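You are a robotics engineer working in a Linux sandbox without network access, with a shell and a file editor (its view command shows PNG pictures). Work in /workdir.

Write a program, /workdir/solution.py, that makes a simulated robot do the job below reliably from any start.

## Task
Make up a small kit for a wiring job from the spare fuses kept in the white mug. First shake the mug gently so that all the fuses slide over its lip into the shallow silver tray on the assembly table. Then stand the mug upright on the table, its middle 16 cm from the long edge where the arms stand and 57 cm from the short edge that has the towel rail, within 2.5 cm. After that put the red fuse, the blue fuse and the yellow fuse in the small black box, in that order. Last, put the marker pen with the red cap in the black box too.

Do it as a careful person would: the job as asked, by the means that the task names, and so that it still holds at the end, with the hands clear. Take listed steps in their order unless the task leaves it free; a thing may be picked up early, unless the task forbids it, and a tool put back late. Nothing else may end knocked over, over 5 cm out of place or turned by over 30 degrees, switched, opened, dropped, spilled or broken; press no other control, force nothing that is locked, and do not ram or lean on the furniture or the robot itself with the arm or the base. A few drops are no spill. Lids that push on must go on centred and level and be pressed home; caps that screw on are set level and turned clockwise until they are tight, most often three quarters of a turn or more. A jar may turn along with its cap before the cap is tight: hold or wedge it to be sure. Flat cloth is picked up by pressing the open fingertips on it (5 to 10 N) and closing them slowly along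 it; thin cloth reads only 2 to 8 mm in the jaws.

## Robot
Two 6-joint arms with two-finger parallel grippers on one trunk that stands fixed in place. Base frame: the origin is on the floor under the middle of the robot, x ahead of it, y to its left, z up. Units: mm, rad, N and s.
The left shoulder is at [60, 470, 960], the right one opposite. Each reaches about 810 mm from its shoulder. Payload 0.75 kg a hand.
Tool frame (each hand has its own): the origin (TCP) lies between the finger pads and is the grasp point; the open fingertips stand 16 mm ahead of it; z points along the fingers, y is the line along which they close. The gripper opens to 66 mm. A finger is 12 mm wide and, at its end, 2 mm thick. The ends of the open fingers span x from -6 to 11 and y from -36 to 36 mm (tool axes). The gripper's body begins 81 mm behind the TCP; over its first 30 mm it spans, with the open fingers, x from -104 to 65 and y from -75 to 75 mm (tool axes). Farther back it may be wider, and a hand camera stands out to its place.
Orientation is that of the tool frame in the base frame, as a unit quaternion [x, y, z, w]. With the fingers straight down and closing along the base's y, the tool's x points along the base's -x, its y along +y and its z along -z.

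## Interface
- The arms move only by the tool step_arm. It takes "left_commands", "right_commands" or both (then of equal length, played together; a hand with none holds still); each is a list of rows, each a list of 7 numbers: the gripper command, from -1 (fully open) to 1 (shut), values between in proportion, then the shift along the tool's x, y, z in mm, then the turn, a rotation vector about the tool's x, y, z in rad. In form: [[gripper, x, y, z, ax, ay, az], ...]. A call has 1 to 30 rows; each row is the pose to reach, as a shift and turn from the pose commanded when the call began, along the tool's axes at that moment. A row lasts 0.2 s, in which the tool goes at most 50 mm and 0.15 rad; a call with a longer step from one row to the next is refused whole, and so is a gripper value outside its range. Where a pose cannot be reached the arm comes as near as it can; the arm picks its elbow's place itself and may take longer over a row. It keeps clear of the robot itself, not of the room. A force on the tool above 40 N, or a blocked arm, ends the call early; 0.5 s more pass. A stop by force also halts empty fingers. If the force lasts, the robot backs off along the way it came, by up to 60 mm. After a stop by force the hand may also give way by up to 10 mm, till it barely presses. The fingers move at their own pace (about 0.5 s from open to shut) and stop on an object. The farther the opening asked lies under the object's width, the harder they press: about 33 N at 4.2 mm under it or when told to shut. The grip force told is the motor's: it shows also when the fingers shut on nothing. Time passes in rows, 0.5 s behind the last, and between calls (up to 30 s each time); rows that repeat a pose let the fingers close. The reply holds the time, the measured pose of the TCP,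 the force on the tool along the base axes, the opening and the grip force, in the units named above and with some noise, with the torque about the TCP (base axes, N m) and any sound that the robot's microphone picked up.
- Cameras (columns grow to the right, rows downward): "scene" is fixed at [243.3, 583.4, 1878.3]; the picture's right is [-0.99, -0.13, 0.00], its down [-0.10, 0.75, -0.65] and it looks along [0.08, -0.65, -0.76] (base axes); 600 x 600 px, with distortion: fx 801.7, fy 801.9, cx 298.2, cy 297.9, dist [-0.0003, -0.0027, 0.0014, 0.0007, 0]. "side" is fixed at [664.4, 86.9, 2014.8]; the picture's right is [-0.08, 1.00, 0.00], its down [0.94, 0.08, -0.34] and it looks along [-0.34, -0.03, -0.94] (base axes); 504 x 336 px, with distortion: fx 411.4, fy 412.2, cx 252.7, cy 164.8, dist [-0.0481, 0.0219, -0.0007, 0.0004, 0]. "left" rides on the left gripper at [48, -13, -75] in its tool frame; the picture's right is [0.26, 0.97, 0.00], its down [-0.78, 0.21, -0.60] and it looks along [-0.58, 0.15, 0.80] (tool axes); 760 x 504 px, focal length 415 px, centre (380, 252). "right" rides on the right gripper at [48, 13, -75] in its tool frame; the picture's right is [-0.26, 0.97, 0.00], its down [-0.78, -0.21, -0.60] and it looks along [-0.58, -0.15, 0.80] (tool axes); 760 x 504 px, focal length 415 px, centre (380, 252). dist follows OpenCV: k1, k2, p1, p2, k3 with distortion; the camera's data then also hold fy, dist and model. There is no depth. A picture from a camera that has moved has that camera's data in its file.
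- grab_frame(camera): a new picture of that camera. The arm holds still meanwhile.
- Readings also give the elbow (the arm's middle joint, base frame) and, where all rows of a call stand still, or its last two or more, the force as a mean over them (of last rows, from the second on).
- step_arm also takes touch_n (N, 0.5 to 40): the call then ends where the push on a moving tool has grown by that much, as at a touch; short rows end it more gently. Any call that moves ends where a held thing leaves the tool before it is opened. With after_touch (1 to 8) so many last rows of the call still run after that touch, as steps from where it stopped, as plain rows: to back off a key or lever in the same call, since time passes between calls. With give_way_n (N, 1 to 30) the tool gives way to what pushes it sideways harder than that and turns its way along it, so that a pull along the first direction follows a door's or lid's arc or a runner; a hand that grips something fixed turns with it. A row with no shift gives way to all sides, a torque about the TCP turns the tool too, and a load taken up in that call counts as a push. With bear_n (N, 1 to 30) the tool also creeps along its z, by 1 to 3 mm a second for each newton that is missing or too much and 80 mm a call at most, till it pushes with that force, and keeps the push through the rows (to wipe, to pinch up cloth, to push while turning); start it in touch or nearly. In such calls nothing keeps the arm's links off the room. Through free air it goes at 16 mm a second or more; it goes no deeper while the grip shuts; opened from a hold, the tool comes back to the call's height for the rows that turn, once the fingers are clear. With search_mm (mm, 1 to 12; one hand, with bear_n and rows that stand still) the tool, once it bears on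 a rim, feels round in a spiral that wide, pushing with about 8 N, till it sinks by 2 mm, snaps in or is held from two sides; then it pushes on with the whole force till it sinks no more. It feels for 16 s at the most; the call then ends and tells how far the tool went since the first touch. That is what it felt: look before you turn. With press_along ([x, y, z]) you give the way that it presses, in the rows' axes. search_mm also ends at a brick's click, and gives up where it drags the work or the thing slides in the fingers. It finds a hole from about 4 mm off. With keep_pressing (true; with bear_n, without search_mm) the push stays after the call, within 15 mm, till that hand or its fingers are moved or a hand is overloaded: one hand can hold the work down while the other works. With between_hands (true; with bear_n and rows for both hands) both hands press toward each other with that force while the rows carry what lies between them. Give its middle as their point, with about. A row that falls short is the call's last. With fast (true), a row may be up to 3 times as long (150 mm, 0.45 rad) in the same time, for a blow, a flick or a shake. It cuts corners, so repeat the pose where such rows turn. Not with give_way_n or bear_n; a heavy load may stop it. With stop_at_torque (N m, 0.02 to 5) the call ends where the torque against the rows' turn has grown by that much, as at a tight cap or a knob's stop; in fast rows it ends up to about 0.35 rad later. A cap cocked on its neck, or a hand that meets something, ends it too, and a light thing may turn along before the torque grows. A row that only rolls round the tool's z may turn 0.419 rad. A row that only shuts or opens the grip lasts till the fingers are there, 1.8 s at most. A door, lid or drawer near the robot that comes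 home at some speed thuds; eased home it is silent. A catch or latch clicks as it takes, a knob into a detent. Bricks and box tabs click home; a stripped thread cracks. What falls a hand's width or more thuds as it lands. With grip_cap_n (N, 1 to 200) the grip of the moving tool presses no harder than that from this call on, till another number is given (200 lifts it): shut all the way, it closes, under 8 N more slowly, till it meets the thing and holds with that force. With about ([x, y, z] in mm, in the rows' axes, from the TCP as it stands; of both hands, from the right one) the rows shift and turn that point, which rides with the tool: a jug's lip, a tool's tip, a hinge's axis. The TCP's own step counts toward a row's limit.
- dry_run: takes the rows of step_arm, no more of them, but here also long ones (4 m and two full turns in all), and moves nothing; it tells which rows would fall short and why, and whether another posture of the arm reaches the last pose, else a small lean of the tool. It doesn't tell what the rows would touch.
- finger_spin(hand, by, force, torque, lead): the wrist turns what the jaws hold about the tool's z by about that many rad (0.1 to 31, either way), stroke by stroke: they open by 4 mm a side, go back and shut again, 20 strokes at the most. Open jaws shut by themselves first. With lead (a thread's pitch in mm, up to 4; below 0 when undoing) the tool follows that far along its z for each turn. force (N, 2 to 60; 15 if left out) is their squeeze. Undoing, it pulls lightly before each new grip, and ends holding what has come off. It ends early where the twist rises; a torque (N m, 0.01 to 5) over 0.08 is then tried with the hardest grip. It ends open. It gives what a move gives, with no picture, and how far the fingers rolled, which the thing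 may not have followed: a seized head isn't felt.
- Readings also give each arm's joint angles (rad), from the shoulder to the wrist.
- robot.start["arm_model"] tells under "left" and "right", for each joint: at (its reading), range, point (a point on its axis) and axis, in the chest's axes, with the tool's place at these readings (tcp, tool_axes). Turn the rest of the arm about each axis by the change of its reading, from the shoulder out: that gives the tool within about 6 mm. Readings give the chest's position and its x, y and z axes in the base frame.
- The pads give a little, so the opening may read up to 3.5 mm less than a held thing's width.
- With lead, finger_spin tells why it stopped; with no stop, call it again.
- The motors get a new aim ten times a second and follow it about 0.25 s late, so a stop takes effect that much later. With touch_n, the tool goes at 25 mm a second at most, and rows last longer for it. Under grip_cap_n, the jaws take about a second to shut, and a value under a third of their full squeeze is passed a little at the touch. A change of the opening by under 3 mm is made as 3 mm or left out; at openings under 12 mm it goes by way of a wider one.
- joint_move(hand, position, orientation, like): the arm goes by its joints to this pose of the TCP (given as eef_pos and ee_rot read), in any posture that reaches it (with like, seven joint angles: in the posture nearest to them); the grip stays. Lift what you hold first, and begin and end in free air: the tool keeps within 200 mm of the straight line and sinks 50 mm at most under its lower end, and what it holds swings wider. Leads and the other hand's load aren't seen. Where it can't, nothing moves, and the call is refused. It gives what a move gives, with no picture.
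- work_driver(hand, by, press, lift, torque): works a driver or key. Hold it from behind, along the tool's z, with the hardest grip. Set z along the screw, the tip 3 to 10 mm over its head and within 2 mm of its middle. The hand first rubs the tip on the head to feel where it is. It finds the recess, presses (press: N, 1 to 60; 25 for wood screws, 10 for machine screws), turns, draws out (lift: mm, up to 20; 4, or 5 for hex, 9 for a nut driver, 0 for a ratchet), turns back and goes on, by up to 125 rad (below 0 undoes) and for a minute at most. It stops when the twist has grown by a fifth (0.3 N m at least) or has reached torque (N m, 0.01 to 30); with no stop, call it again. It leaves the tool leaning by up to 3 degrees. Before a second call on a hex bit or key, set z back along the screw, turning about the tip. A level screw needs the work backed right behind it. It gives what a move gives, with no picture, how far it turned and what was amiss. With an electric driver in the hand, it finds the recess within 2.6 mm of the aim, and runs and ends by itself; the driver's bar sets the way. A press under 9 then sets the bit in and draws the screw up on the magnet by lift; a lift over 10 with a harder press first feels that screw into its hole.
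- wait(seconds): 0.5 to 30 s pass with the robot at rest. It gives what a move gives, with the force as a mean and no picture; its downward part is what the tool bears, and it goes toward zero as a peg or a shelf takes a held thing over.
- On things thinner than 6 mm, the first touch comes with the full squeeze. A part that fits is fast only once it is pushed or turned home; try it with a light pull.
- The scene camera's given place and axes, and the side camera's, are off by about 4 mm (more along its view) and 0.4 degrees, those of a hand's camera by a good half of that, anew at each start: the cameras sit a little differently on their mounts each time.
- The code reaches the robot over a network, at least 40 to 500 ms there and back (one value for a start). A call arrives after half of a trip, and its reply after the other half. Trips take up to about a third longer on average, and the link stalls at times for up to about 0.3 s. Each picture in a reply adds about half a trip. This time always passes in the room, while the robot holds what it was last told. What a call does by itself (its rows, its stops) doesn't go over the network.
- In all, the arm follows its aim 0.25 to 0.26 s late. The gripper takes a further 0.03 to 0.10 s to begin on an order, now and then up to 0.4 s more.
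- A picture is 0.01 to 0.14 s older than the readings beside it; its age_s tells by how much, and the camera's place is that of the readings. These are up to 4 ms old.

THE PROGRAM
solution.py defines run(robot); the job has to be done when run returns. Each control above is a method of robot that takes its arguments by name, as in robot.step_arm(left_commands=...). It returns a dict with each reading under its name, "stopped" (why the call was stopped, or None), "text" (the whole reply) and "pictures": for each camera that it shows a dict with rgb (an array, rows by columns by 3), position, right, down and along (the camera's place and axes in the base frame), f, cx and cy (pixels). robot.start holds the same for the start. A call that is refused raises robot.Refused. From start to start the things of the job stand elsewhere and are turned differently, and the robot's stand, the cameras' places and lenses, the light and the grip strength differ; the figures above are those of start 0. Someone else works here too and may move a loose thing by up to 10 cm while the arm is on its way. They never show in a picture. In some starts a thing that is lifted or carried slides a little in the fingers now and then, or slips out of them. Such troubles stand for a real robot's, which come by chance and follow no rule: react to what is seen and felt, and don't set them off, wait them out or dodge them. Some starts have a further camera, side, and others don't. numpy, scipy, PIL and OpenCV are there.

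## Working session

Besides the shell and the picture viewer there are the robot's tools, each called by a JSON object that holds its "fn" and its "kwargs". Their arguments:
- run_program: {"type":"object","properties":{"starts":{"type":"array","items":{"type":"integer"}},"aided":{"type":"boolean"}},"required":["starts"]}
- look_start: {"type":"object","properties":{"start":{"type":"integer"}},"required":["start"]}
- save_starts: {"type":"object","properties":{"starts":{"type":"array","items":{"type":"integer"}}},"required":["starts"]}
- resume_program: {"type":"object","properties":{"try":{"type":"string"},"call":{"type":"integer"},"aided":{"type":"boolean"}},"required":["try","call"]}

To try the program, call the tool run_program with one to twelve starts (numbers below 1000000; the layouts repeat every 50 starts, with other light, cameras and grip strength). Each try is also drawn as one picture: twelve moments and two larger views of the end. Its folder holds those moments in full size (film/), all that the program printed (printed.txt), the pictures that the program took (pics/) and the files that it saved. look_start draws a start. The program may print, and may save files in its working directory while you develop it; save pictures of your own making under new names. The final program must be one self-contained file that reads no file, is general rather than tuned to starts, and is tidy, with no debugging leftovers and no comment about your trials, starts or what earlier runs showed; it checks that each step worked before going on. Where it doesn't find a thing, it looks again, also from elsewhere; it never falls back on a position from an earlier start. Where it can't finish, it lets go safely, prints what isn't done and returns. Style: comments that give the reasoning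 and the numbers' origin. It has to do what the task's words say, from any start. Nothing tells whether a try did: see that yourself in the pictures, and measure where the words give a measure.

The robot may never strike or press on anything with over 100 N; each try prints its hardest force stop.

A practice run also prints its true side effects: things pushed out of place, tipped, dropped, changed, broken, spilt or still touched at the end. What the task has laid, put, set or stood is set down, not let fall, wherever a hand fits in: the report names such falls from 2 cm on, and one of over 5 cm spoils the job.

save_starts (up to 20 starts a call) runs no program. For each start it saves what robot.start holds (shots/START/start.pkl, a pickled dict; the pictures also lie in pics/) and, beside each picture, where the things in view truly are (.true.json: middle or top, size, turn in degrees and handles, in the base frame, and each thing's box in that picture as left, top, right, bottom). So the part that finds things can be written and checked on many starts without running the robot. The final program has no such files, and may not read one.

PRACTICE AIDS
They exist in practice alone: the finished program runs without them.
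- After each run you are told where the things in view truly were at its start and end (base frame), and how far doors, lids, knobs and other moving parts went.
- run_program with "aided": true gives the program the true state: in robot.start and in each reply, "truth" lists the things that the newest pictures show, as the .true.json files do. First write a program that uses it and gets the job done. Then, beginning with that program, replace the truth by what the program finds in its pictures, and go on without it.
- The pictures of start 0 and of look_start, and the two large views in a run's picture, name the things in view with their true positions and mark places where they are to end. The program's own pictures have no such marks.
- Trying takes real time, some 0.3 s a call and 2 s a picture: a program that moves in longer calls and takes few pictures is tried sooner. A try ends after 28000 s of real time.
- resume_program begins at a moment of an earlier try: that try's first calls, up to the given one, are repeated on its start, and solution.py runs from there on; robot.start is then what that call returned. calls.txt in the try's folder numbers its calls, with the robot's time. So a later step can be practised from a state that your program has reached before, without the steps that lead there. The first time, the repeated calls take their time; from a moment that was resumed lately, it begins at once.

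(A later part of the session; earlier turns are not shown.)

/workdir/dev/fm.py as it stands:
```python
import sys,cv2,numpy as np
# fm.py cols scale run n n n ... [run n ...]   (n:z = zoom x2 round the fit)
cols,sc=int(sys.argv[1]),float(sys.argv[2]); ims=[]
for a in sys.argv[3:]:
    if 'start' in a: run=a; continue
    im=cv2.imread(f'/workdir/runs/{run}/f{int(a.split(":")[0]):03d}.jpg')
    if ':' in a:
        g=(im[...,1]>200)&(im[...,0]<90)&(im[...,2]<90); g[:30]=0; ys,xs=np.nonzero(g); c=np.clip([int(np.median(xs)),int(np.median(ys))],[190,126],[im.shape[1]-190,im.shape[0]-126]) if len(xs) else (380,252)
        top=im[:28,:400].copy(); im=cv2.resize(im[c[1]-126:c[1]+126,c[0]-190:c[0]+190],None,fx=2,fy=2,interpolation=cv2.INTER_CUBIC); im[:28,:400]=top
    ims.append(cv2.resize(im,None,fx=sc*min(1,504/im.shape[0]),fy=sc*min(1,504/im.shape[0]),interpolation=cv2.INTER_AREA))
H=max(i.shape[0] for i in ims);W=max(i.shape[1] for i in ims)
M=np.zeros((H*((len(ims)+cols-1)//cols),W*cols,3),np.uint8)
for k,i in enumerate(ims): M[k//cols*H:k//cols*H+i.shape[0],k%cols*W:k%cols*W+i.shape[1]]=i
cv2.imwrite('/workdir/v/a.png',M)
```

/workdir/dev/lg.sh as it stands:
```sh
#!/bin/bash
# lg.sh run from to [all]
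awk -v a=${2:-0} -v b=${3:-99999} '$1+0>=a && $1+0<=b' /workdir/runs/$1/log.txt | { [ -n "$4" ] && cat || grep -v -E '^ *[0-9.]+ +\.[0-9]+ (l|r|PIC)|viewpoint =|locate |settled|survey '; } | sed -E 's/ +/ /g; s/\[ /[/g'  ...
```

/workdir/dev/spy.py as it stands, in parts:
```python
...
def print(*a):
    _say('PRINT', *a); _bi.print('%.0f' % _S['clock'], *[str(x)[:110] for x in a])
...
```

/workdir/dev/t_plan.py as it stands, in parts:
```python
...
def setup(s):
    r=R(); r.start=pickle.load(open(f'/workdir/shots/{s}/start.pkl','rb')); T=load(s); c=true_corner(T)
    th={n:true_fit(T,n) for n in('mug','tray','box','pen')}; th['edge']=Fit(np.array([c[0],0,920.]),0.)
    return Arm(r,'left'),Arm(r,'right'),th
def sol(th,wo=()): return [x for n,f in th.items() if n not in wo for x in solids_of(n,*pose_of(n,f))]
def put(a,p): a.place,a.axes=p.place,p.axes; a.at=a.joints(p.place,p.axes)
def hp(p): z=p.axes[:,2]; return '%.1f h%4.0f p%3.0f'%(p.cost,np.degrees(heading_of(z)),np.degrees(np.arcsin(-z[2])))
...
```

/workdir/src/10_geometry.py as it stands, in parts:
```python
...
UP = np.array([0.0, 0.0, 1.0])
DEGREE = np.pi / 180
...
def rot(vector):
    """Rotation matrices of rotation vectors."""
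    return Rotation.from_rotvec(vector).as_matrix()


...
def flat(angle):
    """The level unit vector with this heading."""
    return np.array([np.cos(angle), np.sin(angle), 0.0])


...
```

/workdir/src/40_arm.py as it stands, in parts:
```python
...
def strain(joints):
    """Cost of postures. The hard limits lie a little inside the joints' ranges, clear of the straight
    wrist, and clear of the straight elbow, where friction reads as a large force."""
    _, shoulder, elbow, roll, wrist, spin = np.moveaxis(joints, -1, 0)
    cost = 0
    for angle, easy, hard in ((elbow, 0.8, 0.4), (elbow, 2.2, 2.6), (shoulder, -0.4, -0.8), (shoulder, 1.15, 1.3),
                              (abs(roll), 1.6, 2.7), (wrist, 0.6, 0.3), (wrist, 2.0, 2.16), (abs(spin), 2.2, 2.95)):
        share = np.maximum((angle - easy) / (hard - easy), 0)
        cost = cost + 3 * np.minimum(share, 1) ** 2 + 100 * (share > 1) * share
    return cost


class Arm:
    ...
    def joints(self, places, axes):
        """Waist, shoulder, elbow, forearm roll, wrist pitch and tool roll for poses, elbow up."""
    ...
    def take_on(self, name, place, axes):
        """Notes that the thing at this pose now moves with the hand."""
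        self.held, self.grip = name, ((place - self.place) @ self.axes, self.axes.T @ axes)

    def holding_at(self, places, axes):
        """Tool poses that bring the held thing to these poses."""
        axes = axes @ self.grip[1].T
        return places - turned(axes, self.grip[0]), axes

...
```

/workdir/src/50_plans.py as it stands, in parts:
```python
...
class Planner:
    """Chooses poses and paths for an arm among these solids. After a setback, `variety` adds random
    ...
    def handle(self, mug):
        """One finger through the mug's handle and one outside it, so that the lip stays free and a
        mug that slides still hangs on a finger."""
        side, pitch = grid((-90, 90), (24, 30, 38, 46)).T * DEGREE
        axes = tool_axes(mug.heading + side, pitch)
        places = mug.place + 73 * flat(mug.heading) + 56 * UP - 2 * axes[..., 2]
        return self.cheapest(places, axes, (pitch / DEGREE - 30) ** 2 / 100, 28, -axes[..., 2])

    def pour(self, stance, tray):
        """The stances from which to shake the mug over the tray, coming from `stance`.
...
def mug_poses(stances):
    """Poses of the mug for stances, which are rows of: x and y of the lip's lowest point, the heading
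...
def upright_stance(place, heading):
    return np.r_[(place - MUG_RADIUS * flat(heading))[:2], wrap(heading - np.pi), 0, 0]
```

View /workdir/v/a.png

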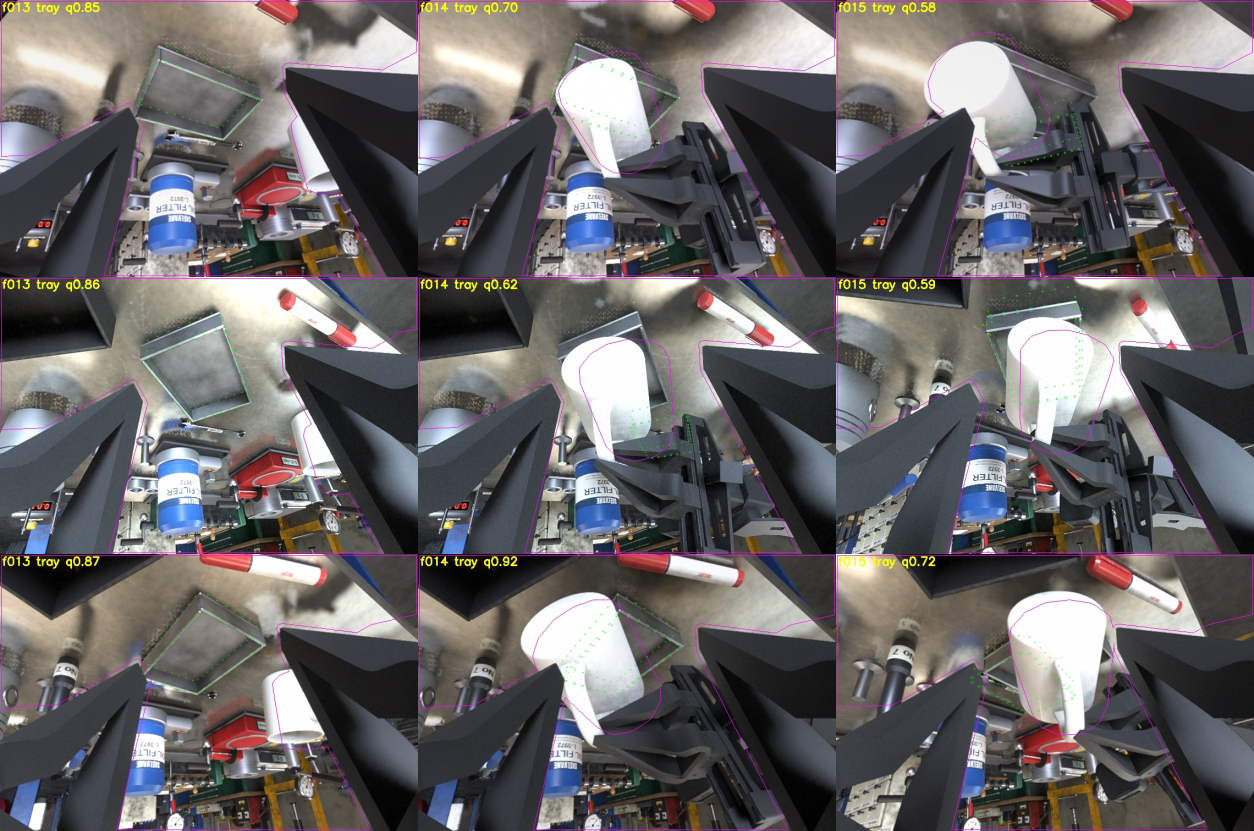

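```bash
cd /workdir && W=150 dev/lg.sh 015_start34 905 950 all | grep -v -E 'viewpoint|None|PIC' | head -30; echo; grep -c 'pour =' runs/015_start34/log.txt;  grep -h 'LOAD mug' runs/015_start34/log.txt | awk 'NR<8 || NR%25==0' | sed -E 's/ +/ /g' | cut -c1-150; grep -h -E 'refine mug|handle =|pour =' runs/015_start34/log.txt | head -6 | sed -E 's/ +/ /g' | cut -c1-150
```

```text
 906.4 .509 l 2 [608.8 0.3 1081.6] F [-12. 10. -0.] w 9.2 27.0 
 906.4 LOAD mug [612.5 -8.5 1030.7] tilt 83.8 true(last pic) {'centre': [618.0, -10.0, 1037.0], 'tilt': 86, 'yaw': 133.0}
 906.4 swing_mug [586.8 62.8 0.9 0.2 1.5] 12
 908.4 .510 l 6 [566.7 15.1 1063.4] F [23. -13. -4.] w 9.2 27.2 
 908.4 LOAD mug [554.8 18.3 1013.1] tilt 84.1 true(last pic) {'centre': [618.0, -10.0, 1037.0], 'tilt': 86, 'yaw': 133.0}
 908.4 #179 search tray [598. 29.1 895.9] h 20 tilt [-0. -1.8] q 0.78 seen 0.51 ERR [31. 7.1 -24.1] yaw -82.8 ttilt 0 0.5s
 908.4 pour = [] 1.6 
 908.4 swing_mug [586.8 62.8 0.9 0.2 1.5] 12
 911.6 .512 l 3 [566.2 15.4 1078.2] F [1. 0. -10.] w 9.2 26.8 
 911.6 LOAD mug [555.1 17.8 1027.6] tilt 84.2 true(last pic) {'centre': [558.0, 12.0, 1015.0], 'tilt': 97, 'yaw': -28.0}
 911.6 swing_mug [597.7 18.1 0.7 0. 1.5] 12
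 913.7 .513 l 6 [560.8 -12.4 1097.6] F [-23. 13. -4.] w 9.2 27.0 
 913.7 LOAD mug [558.2 -15.9 1046. ] tilt 83.5 true(last pic) {'centre': [558.0, 12.0, 1015.0], 'tilt': 97, 'yaw': -28.0}
 913.7 #180 search tray [605.6 65.5 894.4] h 111 tilt [-1. 0.9] q 0.70 seen 0.55 ERR [38.6 43.5 -25.6] yaw 7.8 ttilt 0 0.3s
 913.7 pour = [] 2.3 
 913.7 swing_mug [597.7 18.1 0.7 0. 1.5] 12
 916.4 .515 l 3 [562.5 -13.8 1082.7] F [-23. 14. -4.] w 9.2 27.2 
 916.4 LOAD mug [558.7 -16.2 1031.1] tilt 83.7 true(last pic) {'centre': [561.0, -21.0, 1050.0], 'tilt': 89, 'yaw': 115.0}
 916.4 swing_mug [580.4 64.1 0.9 0.2 1.5] 12
 918.4 .516 l 5 [561.9 16.4 1063.8] F [21. -11. -6.] w 9.2 26.6 
 918.4 LOAD mug [550.4 18.9 1013.3] tilt 84.4 true(last pic) {'centre': [561.0, -21.0, 1050.0], 'tilt': 89, 'yaw': 115.0}
 918.4 #181 search tray [598.1 30. 894.4] h 20 tilt [-0.5 -2.2] q 0.75 seen 0.50 ERR [31.1 8. -25.6] yaw -83.4 ttilt 0 0.3s
 918.4 pour = [] 1.6 
 918.4 swing_mug [580.4 64.1 0.9 0.2 1.5] 12
 921.1 .518 l 3 [557.2 14.8 1079.1] F [2. -1. -11.] w 9.2 27.1 
 921.1 LOAD mug [546.5 17.3 1028.5] tilt 83.9 true(last pic) {'centre': [554.0, 14.0, 1014.0], 'tilt': 97, 'yaw': -26.0}
 921.1 swing_mug [597.9 18.8 0.7 0. 1.5] 12
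 923.2 .519 l 6 [562.1 -9.3 1098. ] F [-24. 12. -4.] w 9.2 26.9 
 923.2 LOAD mug [559.4 -12.8 1046.4] tilt 83.6 true(last pic) {'centre': [554.0, 14.0, 1014.0], 'tilt': 97, 'yaw': -26.0}
 923.2 #182 search tray [605.5 66.4 893.9] h 110 tilt [-1.4 0.6] q 0.68 seen 0.56 ERR [38.5 44.4 -26.1] yaw 7.3 ttilt 0 0.3s

160
 100.9 LOAD mug [ 556.2 166.7 1008.2] tilt 4.0 true(last pic) {'centre': [564.0, 167.0, 1013.0], 'tilt': 2, 'yaw': -168.0}
 100.9 LOAD mug [ 556.2 166.7 1008.2] tilt 4.0 true(last pic) {'centre': [564.0, 167.0, 1013.0], 'tilt': 2, 'yaw': -168.0}
 109.8 LOAD mug [ 558.5 170.2 1025.4] tilt 0.5 true(last pic) {'centre': [564.0, 166.0, 1016.0], 'tilt': 2, 'yaw': -168.0}
 114.7 LOAD mug [ 492.6 8.1 1036.5] tilt 83.3 true(last pic) {'centre': [564.0, 166.0, 1016.0], 'tilt': 2, 'yaw': -168.0}
 117.8 LOAD mug [ 491.9 9. 1028.4] tilt 83.6 true(last pic) {'centre': [498.0, 7.0, 1039.0], 'tilt': 85, 'yaw': -79.0}
 120.1 LOAD mug [ 549.3 -20.6 1029.5] tilt 83.9 true(last pic) {'centre': [498.0, 7.0, 1039.0], 'tilt': 85, 'yaw': -79.0}
 123.1 LOAD mug [ 550.5 -20.4 1030.4] tilt 83.9 true(last pic) {'centre': [556.0, -20.0, 1033.0], 'tilt': 85, 'yaw': -134.0}
 173.7 LOAD mug [ 489.5 19.8 1030.2] tilt 84.1 true(last pic) {'centre': [497.0, 15.0, 1016.0], 'tilt': 88, 'yaw': -74.0}
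 242.5 LOAD mug [ 496.3 5.5 1016.7] tilt 84.5 true(last pic) {'centre': [561.0, -20.0, 1050.0], 'tilt': 84, 'yaw': 177.0}
 311.7 LOAD mug [ 555.6 -20.6 1031.4] tilt 83.8 true(last pic) {'centre': [560.0, -22.0, 1045.0], 'tilt': 85, 'yaw': 177.0}
 376.4 LOAD mug [ 553.8 19.5 1007.8] tilt 84.5 true(last pic) {'centre': [563.0, -18.0, 1054.0], 'tilt': 85, 'yaw': 165.0}
 438.9 LOAD mug [ 549.3 20.4 1029.2] tilt 83.8 true(last pic) {'centre': [558.0, 14.0, 1016.0], 'tilt': 93, 'yaw': -37.0}
 503.8 LOAD mug [ 556.8 -15.2 1040.9] tilt 83.5 true(last pic) {'centre': [557.0, 12.0, 1014.0], 'tilt': 93, 'yaw': -37.0}
 565.9 LOAD mug [ 559.6 -11.6 1031.1] tilt 84.2 true(last pic) {'centre': [562.0, -16.0, 1050.0], 'tilt': 87, 'yaw': 157.0}
 627.8 LOAD mug [ 550.6 20.6 1016.6] tilt 84.0 true(last pic) {'centre': [562.0, -15.0, 1050.0], 'tilt': 88, 'yaw': 141.0}
 691.7 LOAD mug [ 501.2 7.3 1030.6] tilt 83.9 true(last pic) {'centre': [509.0, -2.0, 1019.0], 'tilt': 95, 'yaw': -39.0}
 756.6 LOAD mug [ 557.6 -15.2 1044.8] tilt 83.8 true(last pic) {'centre': [554.0, 10.0, 1017.0], 'tilt': 96, 'yaw': -26.0}
 820.9 LOAD mug [ 563.2 -15.3 1030.6] tilt 84.0 true(last pic) {'centre': [562.0, -21.0, 1050.0], 'tilt': 89, 'yaw': 114.0}
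 881.9 LOAD mug [ 553.4 20.7 1013.8] tilt 84.3 true(last pic) {'centre': [562.0, -22.0, 1049.0], 'tilt': 89, 'yaw': 118.0}
 70.0 handle = Plan(0.0 at [513.4 183.8 975.2] h -85 p 30 open 28) 
 78.9 #22 refine mug [576.9 175.5 915.8] h 191 tilt [1.3 5. ] q 0.85 seen 0.63 ERR [-4.1 -4.5 -3.7] yaw 11.5 ttilt 0 0.8s
 83.4 #23 refine mug [577.3 173.3 918.1] h 192 tilt [1.2 4.5] q 0.78 seen 0.35 ERR [-3.7 -6.7 -1.4] yaw 11.6 ttilt 0 0.9s
 100.9 #24 refine mug [575.8 169.5 964.1] h -171 tilt [0.6 4. ] q 0.78 seen 0.18 ERR [-6.8 -1.5 -1.4] yaw -3.0 ttilt 2 0.9s
 106.4 pour = [] 2.4 
 114.7 pour = [] 1.7 
```

```bash
cd /workdir && W=160 dev/lg.sh 015_start4 860 1400 | grep -v -E 'grasp =|fingertip =|None|fuses_in|box|recover|steer =|search tray|fetch_fuse|find_fuse (blue|yellow)' | head -90
```

```text
 864.2 #163 refine mug [437.3 201. 921.2] h 192 tilt [-0.7 -0.2] q 0.80 seen 0.50 ERR [-3.5 -2.9 1.7] yaw 2.8 ttilt 0 0.5s
 867.2 #164 refine mug [438. 202.4 923.4] h 190 tilt [-0.8 -0. ] q 0.82 seen 0.31 ERR [-2.7 -1.6 3.9] yaw 1.5 ttilt 0 0.5s
 875.8 press = -1.5 | off [0.6 -0.8 -1.6]
 880.9 check_grip left _
 880.9 #165 refine mug [434.4 201.2 972. ] h -172 tilt [0.4 3.8] q 0.80 seen 0.18 ERR [-2.3 -0.1 6.5] yaw -2.0 ttilt 9 0.8s
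 880.9 LOAD mug [414.8 198.6 1016.3] tilt 3.8 true(last pic) {'centre': [418.0, 198.0, 1013.0], 'tilt': 9, 'yaw': -170.0}
 880.9 LOAD mug [414.8 198.6 1016.3] tilt 3.8 true(last pic) {'centre': [418.0, 198.0, 1013.0], 'tilt': 9, 'yaw': -170.0}
 880.9 swing_mug [476.7 180.4 0.2 0. 0. ] 12
 883.8 LOAD mug [418.5 169.9 1031.2] tilt 0.5 true(last pic) {'centre': [418.0, 198.0, 1013.0], 'tilt': 9, 'yaw': -170.0}
 883.8 check_grip left _
 883.8 #166 refine mug [437.4 173. 983.2] h -171 tilt [-0.9 -0.7] q 0.81 seen 0.19 ERR [-3.2 -0.9 2.7] yaw -2.6 ttilt 6 0.8s
 883.8 LOAD mug [418.8 169.8 1031.1] tilt 1.1 true(last pic) {'centre': [422.0, 170.0, 1028.0], 'tilt': 6, 'yaw': -168.0}
 897.8 press = 6.3 | off [1.1 -1.8 6.3]
 905.2 stand_mug = False 
 905.2 stand_mug 
 905.2 mug_shift 
 909.0 #167 search mug [435. 165.9 920. ] h 173 tilt [0. 0.] q 0.73 seen 0.92 ERR [-4.7 -2.2 0.5] yaw 2.3 ttilt 0 1.0s
 916.1 #169 search mug [440.8 170.8 919.9] h 168 tilt [0.4 1.4] q 0.73 seen 0.91 ERR [1. 2.7 0.4] yaw -3.3 ttilt 0 0.6s
 916.1 mug_shift = [1.6 4.8 0. ] 
 916.1 stand_mug = True 
 922.1 TRUE fuses [([458.0, -3.0, 940.0], -94.0, 90), ([419.0, 14.0, 928.0], -1.0, 0), ([441.0, -37.0, 928.0], -11.0, 180)]
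 925.2 #172 find_fuse red fuse [470. 14.5 932.5] h 40 tilt [6.2 56. ] q 0.90 seen 1.00 ERR [10. 21.8 -3.9] yaw 43.9 ttilt 90 0.8s
 925.2 TRUE fuses [([458.0, -3.0, 940.0], -94.0, 90), ([419.0, 14.0, 928.0], -1.0, 0), ([441.0, -37.0, 928.0], -11.0, 180)]
 925.2 take right red fuse Plan(9.7 at [468.8 4.3 940.2] h 84 p 50 open 24)
 925.2 steer right red fuse Plan(9.7 at [468.8 4.3 940.2] h 84 p 50 open 24) 70 30
 936.4 #175 refine red fuse [460.3 3.1 942. ] h 38 tilt [14.6 87. ] q 0.96 seen 1.00 ERR [2.9 10.1 6.5] yaw 42.4 ttilt 90 0.4s
 939.3 #176 refine red fuse [462. 1. 942.2] h 38 tilt [22. 86.2] q 0.82 seen 1.00 ERR [4.8 7.6 7. ] yaw 41.9 ttilt 90 0.4s
 943.2 press = 22.5 | off [0.5 -4.7 22.3]
 943.2 PRINT Setback: a finger landed beside the red fuse on something else
 953.1 TRUE fuses [([458.0, -3.0, 940.0], -94.0, 90), ([419.0, 14.0, 928.0], -1.0, 0), ([441.0, -37.0, 928.0], -11.0, 180)]
 956.3 #179 find_fuse red fuse [465.9 11.6 931.3] h 127 tilt [27.7 29.5] q 0.81 seen 1.00 ERR [3.3 10.8 -8.1] yaw 41.2 ttilt 90 0.8s
 956.3 TRUE fuses [([458.0, -3.0, 940.0], -94.0, 90), ([419.0, 14.0, 928.0], -1.0, 0), ([441.0, -37.0, 928.0], -11.0, 180)]
 956.3 take right red fuse Plan(7.6 at [464.6 1.2 939.4] h -128 p 42 open 37)
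 956.3 steer right red fuse Plan(7.6 at [464.6 1.2 939.4] h -128 p 42 open 37) 70 30
 973.3 #182 refine red fuse [450.4 3.9 930.2] h 137 tilt [29. 28.6] q 0.63 seen 0.44 ERR [-11.8 2.5 -10. ] yaw -39.0 ttilt 90 0.3s
 973.3 PRINT Setback: the red fuse isn't where it was
 985.4 TRUE fuses [([458.0, -3.0, 940.0], -94.0, 90), ([419.0, 14.0, 928.0], -1.0, 0), ([441.0, -37.0, 928.0], -11.0, 180)]
 988.6 #185 find_fuse red fuse [467.4 3.5 932.4] h 211 tilt [-6. 48.2] q 0.87 seen 1.00 ERR [11.7 1.2 -9.5] yaw 35.2 ttilt 90 0.7s
 988.6 TRUE fuses [([458.0, -3.0, 940.0], -94.0, 90), ([419.0, 14.0, 928.0], -1.0, 0), ([441.0, -37.0, 928.0], -11.0, 180)]
 988.6 take right yellow fuse Plan(2.0 at [431.6 -34.3 942.7] h -10 p 50 open 48)
 988.6 steer right yellow fuse Plan(2.0 at [431.6 -34.3 942.7] h -10 p 50 open 48) 70 30
1002.0 #188 refine yellow fuse [436.7 -38.3 927.3] h 348 tilt [-0.1 4.7] q 0.94 seen 0.87 ERR [-3.1 4.6 -0.8] yaw -0.9 ttilt 180 0.4s
1004.9 #189 refine yellow fuse [436.4 -39.8 926.6] h 349 tilt [0.3 2.9] q 0.95 seen 1.00 ERR [-3.5 3.1 -1.5] yaw 0.2 ttilt 180 0.3s
1014.5 press = 3.3 | off [-1.6 0. 2.9]
1020.4 put right tray
1020.4 drop = Plan(14.8 at [404.6 -45.6 942.9] h -8 p 60 open 39) 
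1020.4 steer right tray Plan(14.8 at [404.6 -45.6 942.9] h -8 p 60 open 39) 66.0 40.0
1023.2 #190 refine tray [406.9 -19.5 916.4] h 88 tilt [2.1 -0.4] q 0.84 seen 0.33 ERR [-4.1 1.5 -3.6] yaw 1.0 ttilt 0 0.4s
1025.8 #191 refine tray [410.5 -19.8 916.3] h 88 tilt [2.1 -0.3] q 0.92 seen 0.18 ERR [-0.5 1.2 -3.7] yaw 0.7 ttilt 0 0.3s
1025.8 PRINT Setback: the tray isn't where it was
1031.5 put right tray
1034.4 drop = Plan(15.0 at [394.5 -36.6 943.3] h -7 p 60 open 39) 
1034.4 steer right tray Plan(15.0 at [394.5 -36.6 943.3] h -7 p 60 open 39) 66.0 40.0
1039.7 #193 refine tray [409. -18. 916.6] h 88 tilt [1.5 0.3] q 0.87 seen 0.36 ERR [-2. 3. -3.4] yaw 1.1 ttilt 0 0.4s
1042.4 #194 refine tray [409.3 -17.9 917.1] h 88 tilt [1.7 0.5] q 0.88 seen 0.31 ERR [-1.7 3.1 -2.9] yaw 0.9 ttilt 0 0.4s
1051.4 press = 1.6 | off [-0. 1.5 1.6]
1061.2 TRUE fuses [([459.0, -5.0, 940.0], -94.0, 90), ([419.0, 12.0, 928.0], -1.0, 0), ([405.0, -41.0, 928.0], -7.0, 180)]
1064.8 #197 find_fuse red fuse [468.8 2.9 931.5] h 214 tilt [-5. 48.2] q 0.88 seen 1.00 ERR [12.2 2.8 -10.6] yaw 37.8 ttilt 90 1.2s
1064.8 TRUE fuses [([459.0, -5.0, 940.0], -94.0, 90), ([419.0, 12.0, 928.0], -1.0, 0), ([405.0, -41.0, 928.0], -7.0, 180)]
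1064.8 take right blue fuse Plan(1.6 at [417.2 13.2 932.8] h -93 p 50 open 45)
1064.8 steer right blue fuse Plan(1.6 at [417.2 13.2 932.8] h -93 p 50 open 45) 70 30
1082.4 #200 refine blue fuse [419.6 23. 928.6] h 178 tilt [-1.2 -0.5] q 0.97 seen 1.00 ERR [0.4 5. 0.7] yaw -0.8 ttilt 0 0.5s
1085.4 #201 refine blue fuse [419.2 21.6 929.9] h 178 tilt [-1.3 -0.4] q 0.97 seen 1.00 ERR [0. 3.6 2. ] yaw -0.9 ttilt 0 0.7s
1094.4 press = 4.2 | off [3.1 1.1 4.9]
1099.9 put right tray
1099.9 drop = Plan(22.4 at [425.6 -28. 942.5] h 22 p 60 open 36) 
1099.9 steer right tray Plan(22.4 at [425.6 -28. 942.5] h 22 p 60 open 36) 66.0 40.0
1106.5 MOVED tray [411.0, -21.0, 935.0] -93.0 -> [418.0, -17.0, 935.0] -92.0 0
1106.5 #202 refine tray [413.3 -14. 919.2] h 89 tilt [1.5 -0.7] q 0.88 seen 0.36 ERR [-4.7 3. -0.8] yaw 1.1 ttilt 0 0.2s
1108.8 #203 refine tray [414.5 -14.3 919.4] h 89 tilt [1.7 -0.5] q 0.87 seen 0.28 ERR [-3.5 2.7 -0.6] yaw 1.0 ttilt 0 0.4s
1118.9 press = 3.5 | off [1. 0.9 3.5]
1128.7 TRUE fuses [([466.0, 5.0, 940.0], -92.0, 90), ([446.0, -20.0, 928.0], 114.0, 0), ([412.0, -37.0, 928.0], -5.0, 180)]
1132.0 #206 find_fuse red fuse [475.1 18.3 933.7] h 211 tilt [0.9 52.9] q 0.93 seen 1.00 ERR [10.9 8.2 -8.8] yaw 33.0 ttilt 90 0.9s
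1132.0 TRUE fuses [([466.0, 5.0, 940.0], -92.0, 90), ([446.0, -20.0, 928.0], 114.0, 0), ([412.0, -37.0, 928.0], -5.0, 180)]
1132.0 take right red fuse Plan(15.3 at [475.1 18. 941.3] h 89 p 50 open 24)
1132.0 steer right red fuse Plan(15.3 at [475.1 18. 941.3] h 89 p 50 open 24) 70 30
1143.8 #209 refine red fuse [468.2 29.2 943. ] h 237 tilt [3.4 84.2] q 0.96 seen 0.98 ERR [2.6 21.1 -2.1] yaw -30.6 ttilt 90 0.5s
1143.8 PRINT Setback: the right arm can't reach that far
1153.3 TRUE fuses [([466.0, 5.0, 940.0], -92.0, 90), ([446.0, -20.0, 928.0], 114.0, 0), ([412.0, -37.0, 928.0], -5.0, 180)]
1156.6 #212 find_fuse red fuse [474.5 11.3 932.1] h 214 tilt [-6.1 51. ] q 0.86 seen 1.00 ERR [10.8 1.2 -10. ] yaw 35.5 ttilt 90 0.7s
1156.6 TRUE fuses [([466.0, 5.0, 940.0], -92.0, 90), ([446.0, -20.0, 928.0], 114.0, 0), ([412.0, -37.0, 928.0], -5.0, 180)]
1156.6 take right blue fuse Plan(1.4 at [432.2 -22.3 935. ] h 26 p 60 open 45)
1156.6 steer right blue fuse Plan(1.4 at [432.2 -22.3 935. ] h 26 p 60 open 45) 70 30
1167.4 #215 refine blue fuse [438. -16.9 929. ] h 294 tilt [0.6 0.1] q 0.97 seen 1.00 ERR [-2.5 5.6 1. ] yaw 0.1 ttilt 0 0.3s
1170.4 #216 refine blue fuse [438.6 -17.5 929.1] h 294 tilt [0.8 0.6] q 0.96 seen 1.00 ERR [-1.9 4.9 1. ] yaw -0.1 ttilt 0 0.3s
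1179.0 press = 3.8 | off [0.7 3.6 4.5]
1184.3 put right tray
1184.3 drop = Plan(15.8 at [428.5 7.7 940.2] h 67 p 60 open 36) 
1184.3 steer right tray Plan(15.8 at [428.5 7.7 940.2] h 67 p 60 open 36) 66.0 40.0
1188.3 #217 refine tray [419.1 -16.9 921.5] h 88 tilt [2.2 0.4] q 0.90 seen 0.29 ERR [0.1 1.1 1.5] yaw 0.1 ttilt 0 0.2s
```

```bash
cd /workdir && python dev/fm.py 3 0.58 015_start4 172:z 175:z 176:z 179:z 182:z 206:z 209:z 212:z 191; W=170 dev/lg.sh 015_start34 923 945 all | grep -v -E 'viewpoint|None|PIC' | head -24;  W=160 dev/lg.sh 015_start4 1200 1400 | grep -E 'take r|draw_out|press|PRINT|TRUE|MOVED' | uniq | head -30
```

```text
 923.2 .519 l 6 [562.1 -9.3 1098. ] F [-24. 12. -4.] w 9.2 26.9 
 923.2 LOAD mug [559.4 -12.8 1046.4] tilt 83.6 true(last pic) {'centre': [554.0, 14.0, 1014.0], 'tilt': 97, 'yaw': -26.0}
 923.2 #182 search tray [605.5 66.4 893.9] h 110 tilt [-1.4 0.6] q 0.68 seen 0.56 ERR [38.5 44.4 -26.1] yaw 7.3 ttilt 0 0.3s
 923.2 pour = [] 2.3 
 923.2 swing_mug [597.9 18.8 0.7 0. 1.5] 12
 926.0 .521 l 3 [563.5 -12.9 1081.8] F [-19. 14. -4.] w 9.2 27.1 
 926.0 LOAD mug [559.6 -15.4 1030.2] tilt 83.9 true(last pic) {'centre': [561.0, -18.0, 1050.0], 'tilt': 90, 'yaw': 111.0}
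 926.0 swing_mug [580.5 65.1 0.9 0.2 1.5] 12
 927.8 .522 l 5 [562.5 17. 1064.6] F [23. -14. -6.] w 9.2 26.9 
 927.8 LOAD mug [551. 19.7 1014.1] tilt 84.3 true(last pic) {'centre': [561.0, -18.0, 1050.0], 'tilt': 90, 'yaw': 111.0}
 927.8 #183 search tray [598.9 27.9 892.6] h 20 tilt [0.5 -2. ] q 0.78 seen 0.50 ERR [31.9 5.9 -27.4] yaw -82.7 ttilt 0 0.4s
 927.8 pour = [] 1.6 
 927.8 swing_mug [580.5 65.1 0.9 0.2 1.5] 12
 930.7 .524 l 3 [558.2 17.7 1077.6] F [18. -10. -6.] w 9.2 27.0 
 930.7 LOAD mug [547.3 20.5 1027. ] tilt 83.8 true(last pic) {'centre': [554.0, 14.0, 1016.0], 'tilt': 97, 'yaw': -26.0}
 930.7 swing_mug [598.6 16.9 0.7 0. 1.5] 12
 932.6 .525 l 5 [560.5 -14.3 1097.6] F [-23. 12. -4.] w 9.2 26.8 
 932.6 LOAD mug [558.1 -18. 1046. ] tilt 83.5 true(last pic) {'centre': [554.0, 14.0, 1016.0], 'tilt': 97, 'yaw': -26.0}
 932.6 #184 search tray [609.6 66. 891.9] h 111 tilt [-0.5 1.5] q 0.72 seen 0.54 ERR [42.6 44. -28.1] yaw 7.6 ttilt 0 0.6s
 932.6 pour = [] 2.4 
 932.6 swing_mug [598.6 16.9 0.7 0. 1.5] 12
 935.6 .527 l 3 [563.1 -14.9 1084.7] F [-14. 9. -2.] w 8.2 27.1 
 935.6 LOAD mug [559.2 -17.5 1033.1] tilt 84.0 true(last pic) {'centre': [561.0, -27.0, 1050.0], 'tilt': 90, 'yaw': 111.0}
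 935.6 swing_mug [584.5 64.6 0.9 0.2 1.5] 12
1200.1 press = 1.2 | off [1. 0.1 1.2]
1209.3 MOVED tray [419.0, -18.0, 935.0] -92.0 -> [423.0, -18.0, 935.0] -92.0 0
1209.3 TRUE fuses [([470.0, 4.0, 940.0], -93.0, 90), ([440.0, 14.0, 928.0], 155.0, 0), ([413.0, -39.0, 928.0], -3.0, 180)]
1212.7 TRUE fuses [([470.0, 4.0, 940.0], -93.0, 90), ([440.0, 14.0, 928.0], 155.0, 0), ([413.0, -39.0, 928.0], -3.0, 180)]
1212.7 draw_out right red fuse Plan(7.6 at [465.6 4.7 958.7] h 19 p 40 open 0) [-27.9 -11.1 0. ]
1225.8 PRINT Setback: the red fuse isn't where it was
1235.4 TRUE fuses [([470.0, 4.0, 940.0], -93.0, 90), ([440.0, 14.0, 928.0], 155.0, 0), ([413.0, -39.0, 928.0], -3.0, 180)]
1240.2 TRUE fuses [([470.0, 4.0, 940.0], -93.0, 90), ([440.0, 14.0, 928.0], 155.0, 0), ([413.0, -39.0, 928.0], -3.0, 180)]
1274.1 press = -3.4 | off [0.4 0.2 -3.6]
1280.8 PRINT Setback: the fingers missed the red fuse
1295.8 MOVED tray [423.0, -18.0, 935.0] -92.0 -> [446.0, -44.0, 935.0] -58.0 0
1295.8 TRUE fuses [([470.0, 3.0, 940.0], -58.0, 90), ([441.0, -7.0, 928.0], -171.0, 0), ([450.0, -65.0, 928.0], 31.0, 180)]
1299.6 TRUE fuses [([470.0, 3.0, 940.0], -58.0, 90), ([441.0, -7.0, 928.0], -171.0, 0), ([450.0, -65.0, 928.0], 31.0, 180)]
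1299.6 draw_out right red fuse Plan(1.6 at [462.9 4.2 961.2] h 35 p 50 open 0) [-13.6 -26.7 0. ]
1330.8 press = 18.5 | off [-0.8 1. 18.5]
1341.7 MOVED tray [446.0, -44.0, 935.0] -58.0 -> [433.0, -60.0, 935.0] -57.0 0
1341.7 TRUE fuses [([456.0, -16.0, 940.0], -58.0, 90), ([428.0, -24.0, 928.0], -171.0, 0), ([438.0, -82.0, 928.0], 32.0, 180)]
1345.6 TRUE fuses [([456.0, -16.0, 940.0], -58.0, 90), ([428.0, -24.0, 928.0], -171.0, 0), ([438.0, -82.0, 928.0], 32.0, 180)]
1345.6 take right red fuse Plan(9.8 at [452.4 -8.7 949.1] h -239 p 48 open 24)
1368.6 press = 13.8 | off [0.6 -0.6 14.5]
1368.6 PRINT Setback: a finger landed beside the red fuse on something else
1378.8 PRINT Not done: put the red fuse in the box; put the blue fuse in the box; put the yellow fuse in the box; put the pen in the box; check that the mug sti
1378.8 PRINT RESULT mug axis [9.8 38. ] cpu 274
```

View /workdir/v/a.png

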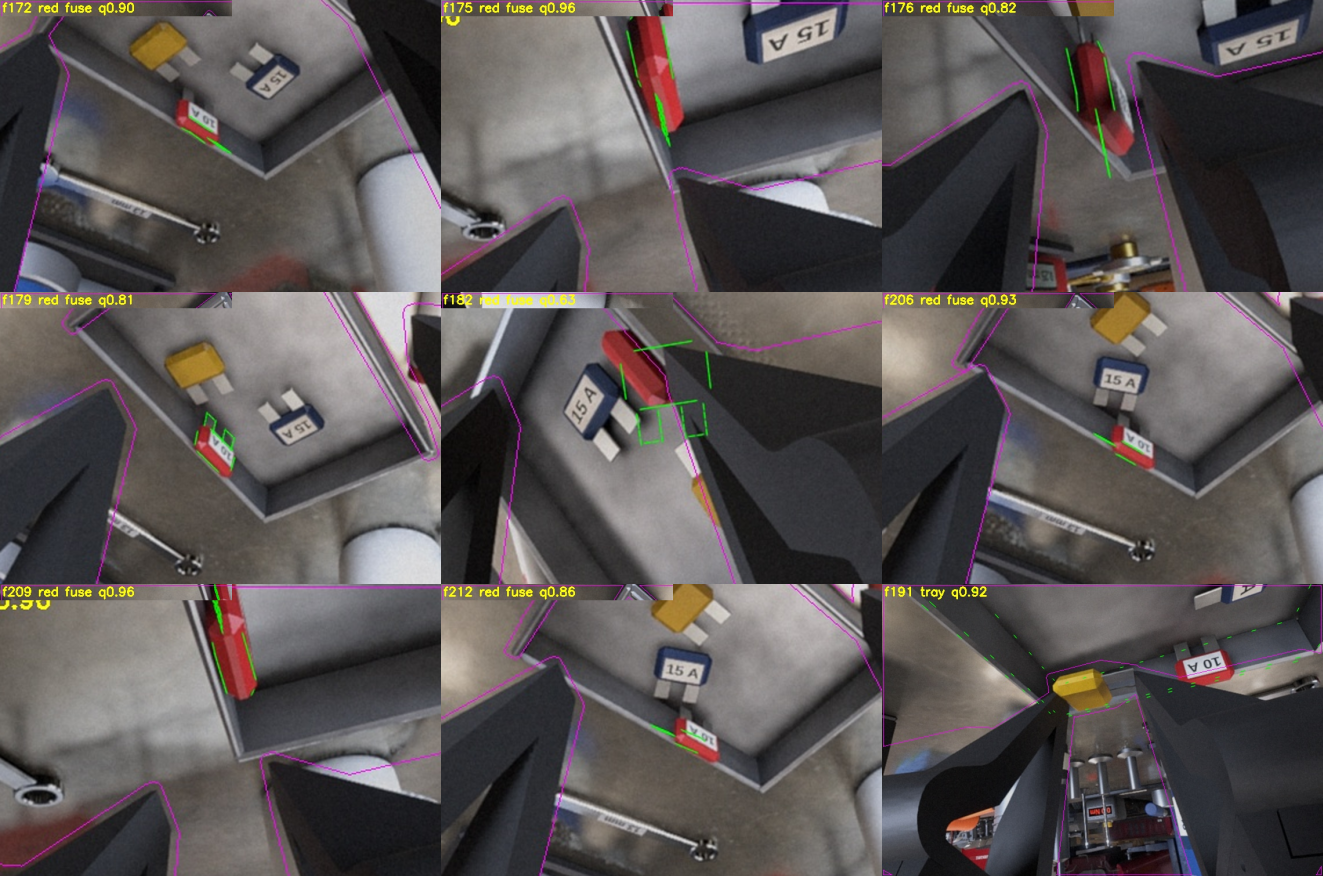

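```bash
cd /workdir/dev && export OMP_NUM_THREADS=1 OPENBLAS_NUM_THREADS=1 && sed -i 's/(elbow, 0.8, 0.4)/(elbow, 0.9, 0.5)/' ../src/40_arm.py && cat > t_arm.py <<'EOF'
from t_plan import *
for s in eval(sys.argv[1]):
    L,Rr,th=setup(s); o='%2d mug %s tray %s'%(s,th['mug'].place[:2].astype(int),th['tray'].place[:2].astype(int))
    for a in (L,Rr):
        p=Planner(a,sol(th,['mug'])).handle(th['mug']); put(a,p); a.width=10; o+=' | %s handle '%a.side[0]+hp(p)+' e%.2f'%a.at[2]
        m=th['mug']; D=rot(np.cross(UP,-flat(m.heading))*8*DEGREE); a.take_on('mug',p.place+D@(m.place-p.place),D@m.axes)
        st,c=Planner(a,sol(th,['mug'])).pour(upright_stance(m.place,m.heading),th['tray']); J=a.joints(*a.holding_at(*mug_poses(st)))
        o+=' pour %5.1f way %4.0f spin %3.0f e%.2f'%(c,*np.degrees(st[0,2:4]),J[:,2].min())
    print(o,flush=True)
EOF
python t_arm.py "range(50)"
```

```text
 0 mug [481  80] tray [520 -98] | l handle 0.0 h -90 p 30 e1.59 pour   5.6 way   40 spin -10 e0.68 | r handle 0.0 h  90 p 30 e1.05 pour   3.7 way  -70 spin -30 e1.07
 1 mug [431  29] tray [ 477 -122] | l handle 0.0 h -90 p 30 e1.63 pour   7.3 way   40 spin -10 e0.79 | r handle 0.0 h  90 p 30 e1.44 pour   3.5 way  -50 spin   0 e1.66
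 2 mug [431 130] tray [383  21] | l handle 0.0 h -90 p 30 e1.87 pour   0.6 way   10 spin   0 e1.25 | r handle 0.0 h  90 p 30 e1.00 pour   0.7 way  -10 spin   0 e1.11
 3 mug [431 130] tray [441 -88] | l handle 0.0 h -90 p 30 e1.87 pour   3.7 way   40 spin   0 e1.02 | r handle 0.0 h  90 p 30 e1.00 pour   4.3 way  -30 spin  10 e1.61
 4 mug [431 130] tray [462 -25] | l handle 0.0 h -90 p 30 e1.87 pour   4.7 way   40 spin   0 e1.17 | r handle 0.0 h  90 p 30 e1.00 pour   3.2 way  -40 spin   0 e1.44
 5 mug [481 130] tray [470 -75] | l handle 0.0 h -90 p 30 e1.69 pour   3.1 way   40 spin  10 e0.75 | r handle 0.3 h  90 p 30 e0.77 pour   1.9 way  -40 spin -10 e1.42
 6 mug [431 130] tray [440 -55] | l handle 0.0 h -90 p 30 e1.87 pour   3.1 way   40 spin  10 e0.95 | r handle 0.0 h  90 p 30 e1.00 pour   2.3 way  -40 spin -10 e1.47
 7 mug [481  80] tray [492 -68] | l handle 0.0 h -90 p 30 e1.58 pour   1.5 way   40 spin  10 e0.77 | r handle 0.0 h  90 p 30 e1.05 pour   2.7 way  -40 spin -10 e1.25
 8 mug [431 130] tray [452  -1] | l handle 0.0 h -90 p 30 e1.87 pour   6.3 way   30 spin -20 e1.41 | r handle 0.0 h  90 p 30 e1.00 pour   5.2 way  -40 spin   0 e1.36
 9 mug [381 180] tray [404 -40] | l handle 0.0 h -90 p 30 e2.12 pour   5.6 way   40 spin   0 e1.30 | r handle 0.2 h  90 p 30 e0.88 pour   4.3 way  -40 spin   0 e1.66
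10 mug [431 130] tray [452  -9] | l handle 0.0 h -90 p 30 e1.87 pour   4.1 way   40 spin   0 e1.33 | r handle 0.0 h  90 p 30 e1.00 pour   4.1 way  -40 spin   0 e1.36
11 mug [431 230] tray [435  66] | l handle 0.0 h -90 p 30 e2.00 pour   2.1 way   40 spin  20 e1.37 | r handle 306.0 h  90 p 24 e0.18 pour 499.9 way  -10 spin  10 e0.96
12 mug [381 180] tray [351  25] | l handle 0.0 h -90 p 30 e2.12 pour   2.5 way   20 spin  10 e1.44 | r handle 0.2 h  90 p 30 e0.88 pour   2.4 way  -20 spin -10 e1.29
13 mug [431 180] tray [438 -34] | l handle 0.0 h -90 p 30 e1.95 pour   3.0 way   40 spin  10 e1.13 | r handle 0.7 h  90 p 24 e0.77 pour   2.9 way  -30 spin -10 e1.36
14 mug [381 180] tray [417  34] | l handle 0.0 h -90 p 30 e2.12 pour   6.9 way   40 spin -10 e1.67 | r handle 0.2 h  90 p 30 e0.88 pour   6.8 way  -40 spin  10 e1.43
15 mug [431 130] tray [444   4] | l handle 0.0 h -90 p 30 e1.87 pour   3.9 way   40 spin   0 e1.37 | r handle 0.0 h  90 p 30 e1.00 pour   3.8 way  -40 spin   0 e1.35
16 mug [381 180] tray [380  10] | l handle 0.0 h -90 p 30 e2.12 pour   2.9 way   30 spin  10 e1.42 | r handle 0.2 h  90 p 30 e0.88 pour   3.1 way  -30 spin -10 e1.37
17 mug [531 130] tray [558 -14] | l handle 0.0 h -90 p 30 e1.48 pour   4.2 way   50 spin   0 e0.88 | r handle 22.7 h  90 p 24 e0.54 pour 131.8 way  -40 spin   0 e0.96
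18 mug [481  80] tray [489 -84] | l handle 0.0 h -90 p 30 e1.58 pour   4.0 way   40 spin   0 e0.80 | r handle 0.0 h  90 p 30 e1.05 pour   1.5 way  -40 spin -10 e1.36
19 mug [481  80] tray [479 -67] | l handle 0.0 h -90 p 30 e1.58 pour   1.9 way   40 spin  10 e0.80 | r handle 0.0 h  90 p 30 e1.05 pour   2.2 way  -30 spin -10 e1.17
20 mug [381 130] tray [430 -10] | l handle 0.0 h -90 p 30 e2.03 pour   7.7 way   40 spin -10 e1.46 | r handle 0.3 h  90 p 30 e1.17 pour   7.6 way  -40 spin  10 e1.57
21 mug [431 130] tray [439 -65] | l handle 0.0 h -90 p 30 e1.87 pour   3.1 way   40 spin  10 e0.90 | r handle 0.0 h  90 p 30 e1.00 pour   2.4 way  -40 spin -10 e1.50
22 mug [431 130] tray [449 -18] | l handle 0.0 h -90 p 30 e1.87 pour   3.1 way   50 spin  20 e1.07 | r handle 0.0 h  90 p 30 e1.00 pour   4.4 way  -40 spin   0 e1.38
23 mug [481 130] tray [486 -21] | l handle 0.0 h -90 p 30 e1.69 pour   2.2 way   40 spin   0 e1.19 | r handle 0.3 h  90 p 30 e0.77 pour   4.3 way  -40 spin   0 e1.27
24 mug [381 180] tray [413 -85] | l handle 0.0 h -90 p 30 e2.11 pour   6.4 way   40 spin   0 e1.06 | r handle 0.2 h  90 p 30 e0.88 pour   5.2 way  -50 spin -10 e1.69
25 mug [481  80] tray [496 -81] | l handle 0.0 h -90 p 30 e1.58 pour   5.0 way   40 spin -10 e0.98 | r handle 0.0 h  90 p 30 e1.05 pour   4.6 way  -50 spin   0 e1.49
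26 mug [381 180] tray [389  13] | l handle 0.0 h -90 p 30 e2.12 pour   2.7 way   40 spin  10 e1.51 | r handle 0.2 h  90 p 30 e0.88 pour   5.8 way  -30 spin   0 e1.43
27 mug [431 230] tray [467  59] | l handle 0.0 h -90 p 30 e2.00 pour   3.0 way   50 spin  10 e1.45 | r handle 299.4 h  90 p 24 e0.18 pour 514.6 way  -20 spin  10 e1.01
28 mug [481 130] tray [507 -15] | l handle 0.0 h -90 p 30 e1.69 pour   3.7 way   40 spin   0 e1.03 | r handle 0.3 h  90 p 30 e0.77 pour   2.9 way  -40 spin   0 e1.24
29 mug [431  80] tray [425 -65] | l handle 0.0 h -90 p 30 e1.76 pour   1.7 way   40 spin  20 e0.87 | r handle 0.0 h  90 p 30 e1.24 pour   2.6 way  -30 spin -10 e1.40
30 mug [481 130] tray [496 -25] | l handle 0.0 h -90 p 30 e1.69 pour   5.2 way   40 spin -10 e1.19 | r handle 0.3 h  90 p 30 e0.77 pour   5.4 way  -50 spin   0 e1.34
31 mug [481  80] tray [495 -46] | l handle 0.0 h -90 p 30 e1.58 pour   3.4 way   40 spin   0 e0.96 | r handle 0.0 h  90 p 30 e1.05 pour   2.7 way  -40 spin   0 e1.31
32 mug [431 130] tray [ 418 -109] | l handle 0.0 h -90 p 30 e1.87 pour   2.5 way   30 spin  10 e0.74 | r handle 0.0 h  90 p 30 e1.00 pour   2.0 way  -40 spin -20 e1.50
33 mug [431 130] tray [442 -69] | l handle 0.0 h -90 p 30 e1.87 pour   6.0 way   40 spin   0 e1.12 | r handle 0.0 h  90 p 30 e1.00 pour   4.4 way  -40 spin   0 e1.60
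34 mug [581 180] tray [567  22] | l handle 0.0 h -90 p 30 e1.33 pour   2.8 way   50 spin  10 e0.73 | r handle 358.3 h  90 p 46 e0.00 pour 636.5 way  -60 spin  10 e0.83
35 mug [431 230] tray [438 -18] | l handle 0.0 h -90 p 30 e2.00 pour   4.1 way   30 spin -10 e1.35 | r handle 297.4 h  90 p 24 e0.18 pour 437.3 way  -20 spin  10 e1.42
36 mug [381 180] tray [395   5] | l handle 0.0 h -90 p 30 e2.12 pour   5.3 way   40 spin   0 e1.55 | r handle 0.2 h  90 p 30 e0.88 pour   4.8 way  -30 spin  10 e1.57
37 mug [431 130] tray [447 -54] | l handle 0.0 h -90 p 30 e1.87 pour   3.9 way   40 spin   0 e1.15 | r handle 0.0 h  90 p 30 e1.00 pour   4.7 way  -50 spin -10 e1.40
38 mug [481 180] tray [535   3] | l handle 0.0 h -90 p 30 e1.77 pour   5.8 way   50 spin   0 e1.03 | r handle 111.1 h  90 p 24 e0.47 pour 183.8 way  -40 spin  10 e1.19
39 mug [431  80] tray [430 -90] | l handle 0.0 h -90 p 30 e1.76 pour   2.8 way   30 spin  10 e0.76 | r handle 0.0 h  90 p 30 e1.24 pour   2.2 way  -40 spin -20 e1.45
40 mug [431 230] tray [474  60] | l handle 0.0 h -90 p 30 e2.00 pour   4.7 way   50 spin   0 e1.54 | r handle 294.8 h  90 p 24 e0.19 pour 521.4 way  -20 spin  20 e1.10
41 mug [481 130] tray [501 -32] | l handle 0.0 h -90 p 30 e1.69 pour   3.1 way   40 spin   0 e1.01 | r handle 0.3 h  90 p 30 e0.77 pour   3.4 way  -50 spin -10 e1.20
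42 mug [481  80] tray [489 -76] | l handle 0.0 h -90 p 30 e1.58 pour   2.9 way   40 spin   0 e0.91 | r handle 0.0 h  90 p 30 e1.05 pour   3.2 way  -40 spin   0 e1.40
43 mug [481 130] tray [512 -64] | l handle 0.0 h -90 p 30 e1.69 pour   3.9 way   40 spin   0 e0.82 | r handle 0.3 h  90 p 30 e0.77 pour   3.0 way  -50 spin -10 e1.22
44 mug [381 180] tray [381 -13] | l handle 0.0 h -90 p 30 e2.11 pour   2.9 way   30 spin  10 e1.36 | r handle 0.2 h  90 p 30 e0.88 pour   3.0 way  -30 spin -10 e1.43
45 mug [381 180] tray [415  17] | l handle 0.0 h -90 p 30 e2.12 pour   6.0 way   40 spin -10 e1.62 | r handle 0.2 h  90 p 30 e0.88 pour  13.3 way  -30 spin  20 e1.51
46 mug [431 130] tray [460 -37] | l handle 0.0 h -90 p 30 e1.87 pour   6.3 way   30 spin -10 e1.21 | r handle 0.0 h  90 p 30 e1.00 pour   3.7 way  -40 spin   0 e1.46
47 mug [431  80] tray [411 -38] | l handle 0.0 h -90 p 30 e1.76 pour   1.5 way   30 spin  10 e1.14 | r handle 0.0 h  90 p 30 e1.24 pour   1.4 way  -30 spin -10 e1.38
48 mug [431 130] tray [430 -13] | l handle 0.0 h -90 p 30 e1.87 pour   3.1 way   30 spin   0 e1.27 | r handle 0.0 h  90 p 30 e1.00 pour   1.7 way  -30 spin   0 e1.41
49 mug [431  80] tray [445 -61] | l handle 0.0 h -90 p 30 e1.76 pour   5.0 way   30 spin -10 e1.14 | r handle 0.0 h  90 p 30 e1.24 pour   2.6 way  -40 spin   0 e1.59
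```

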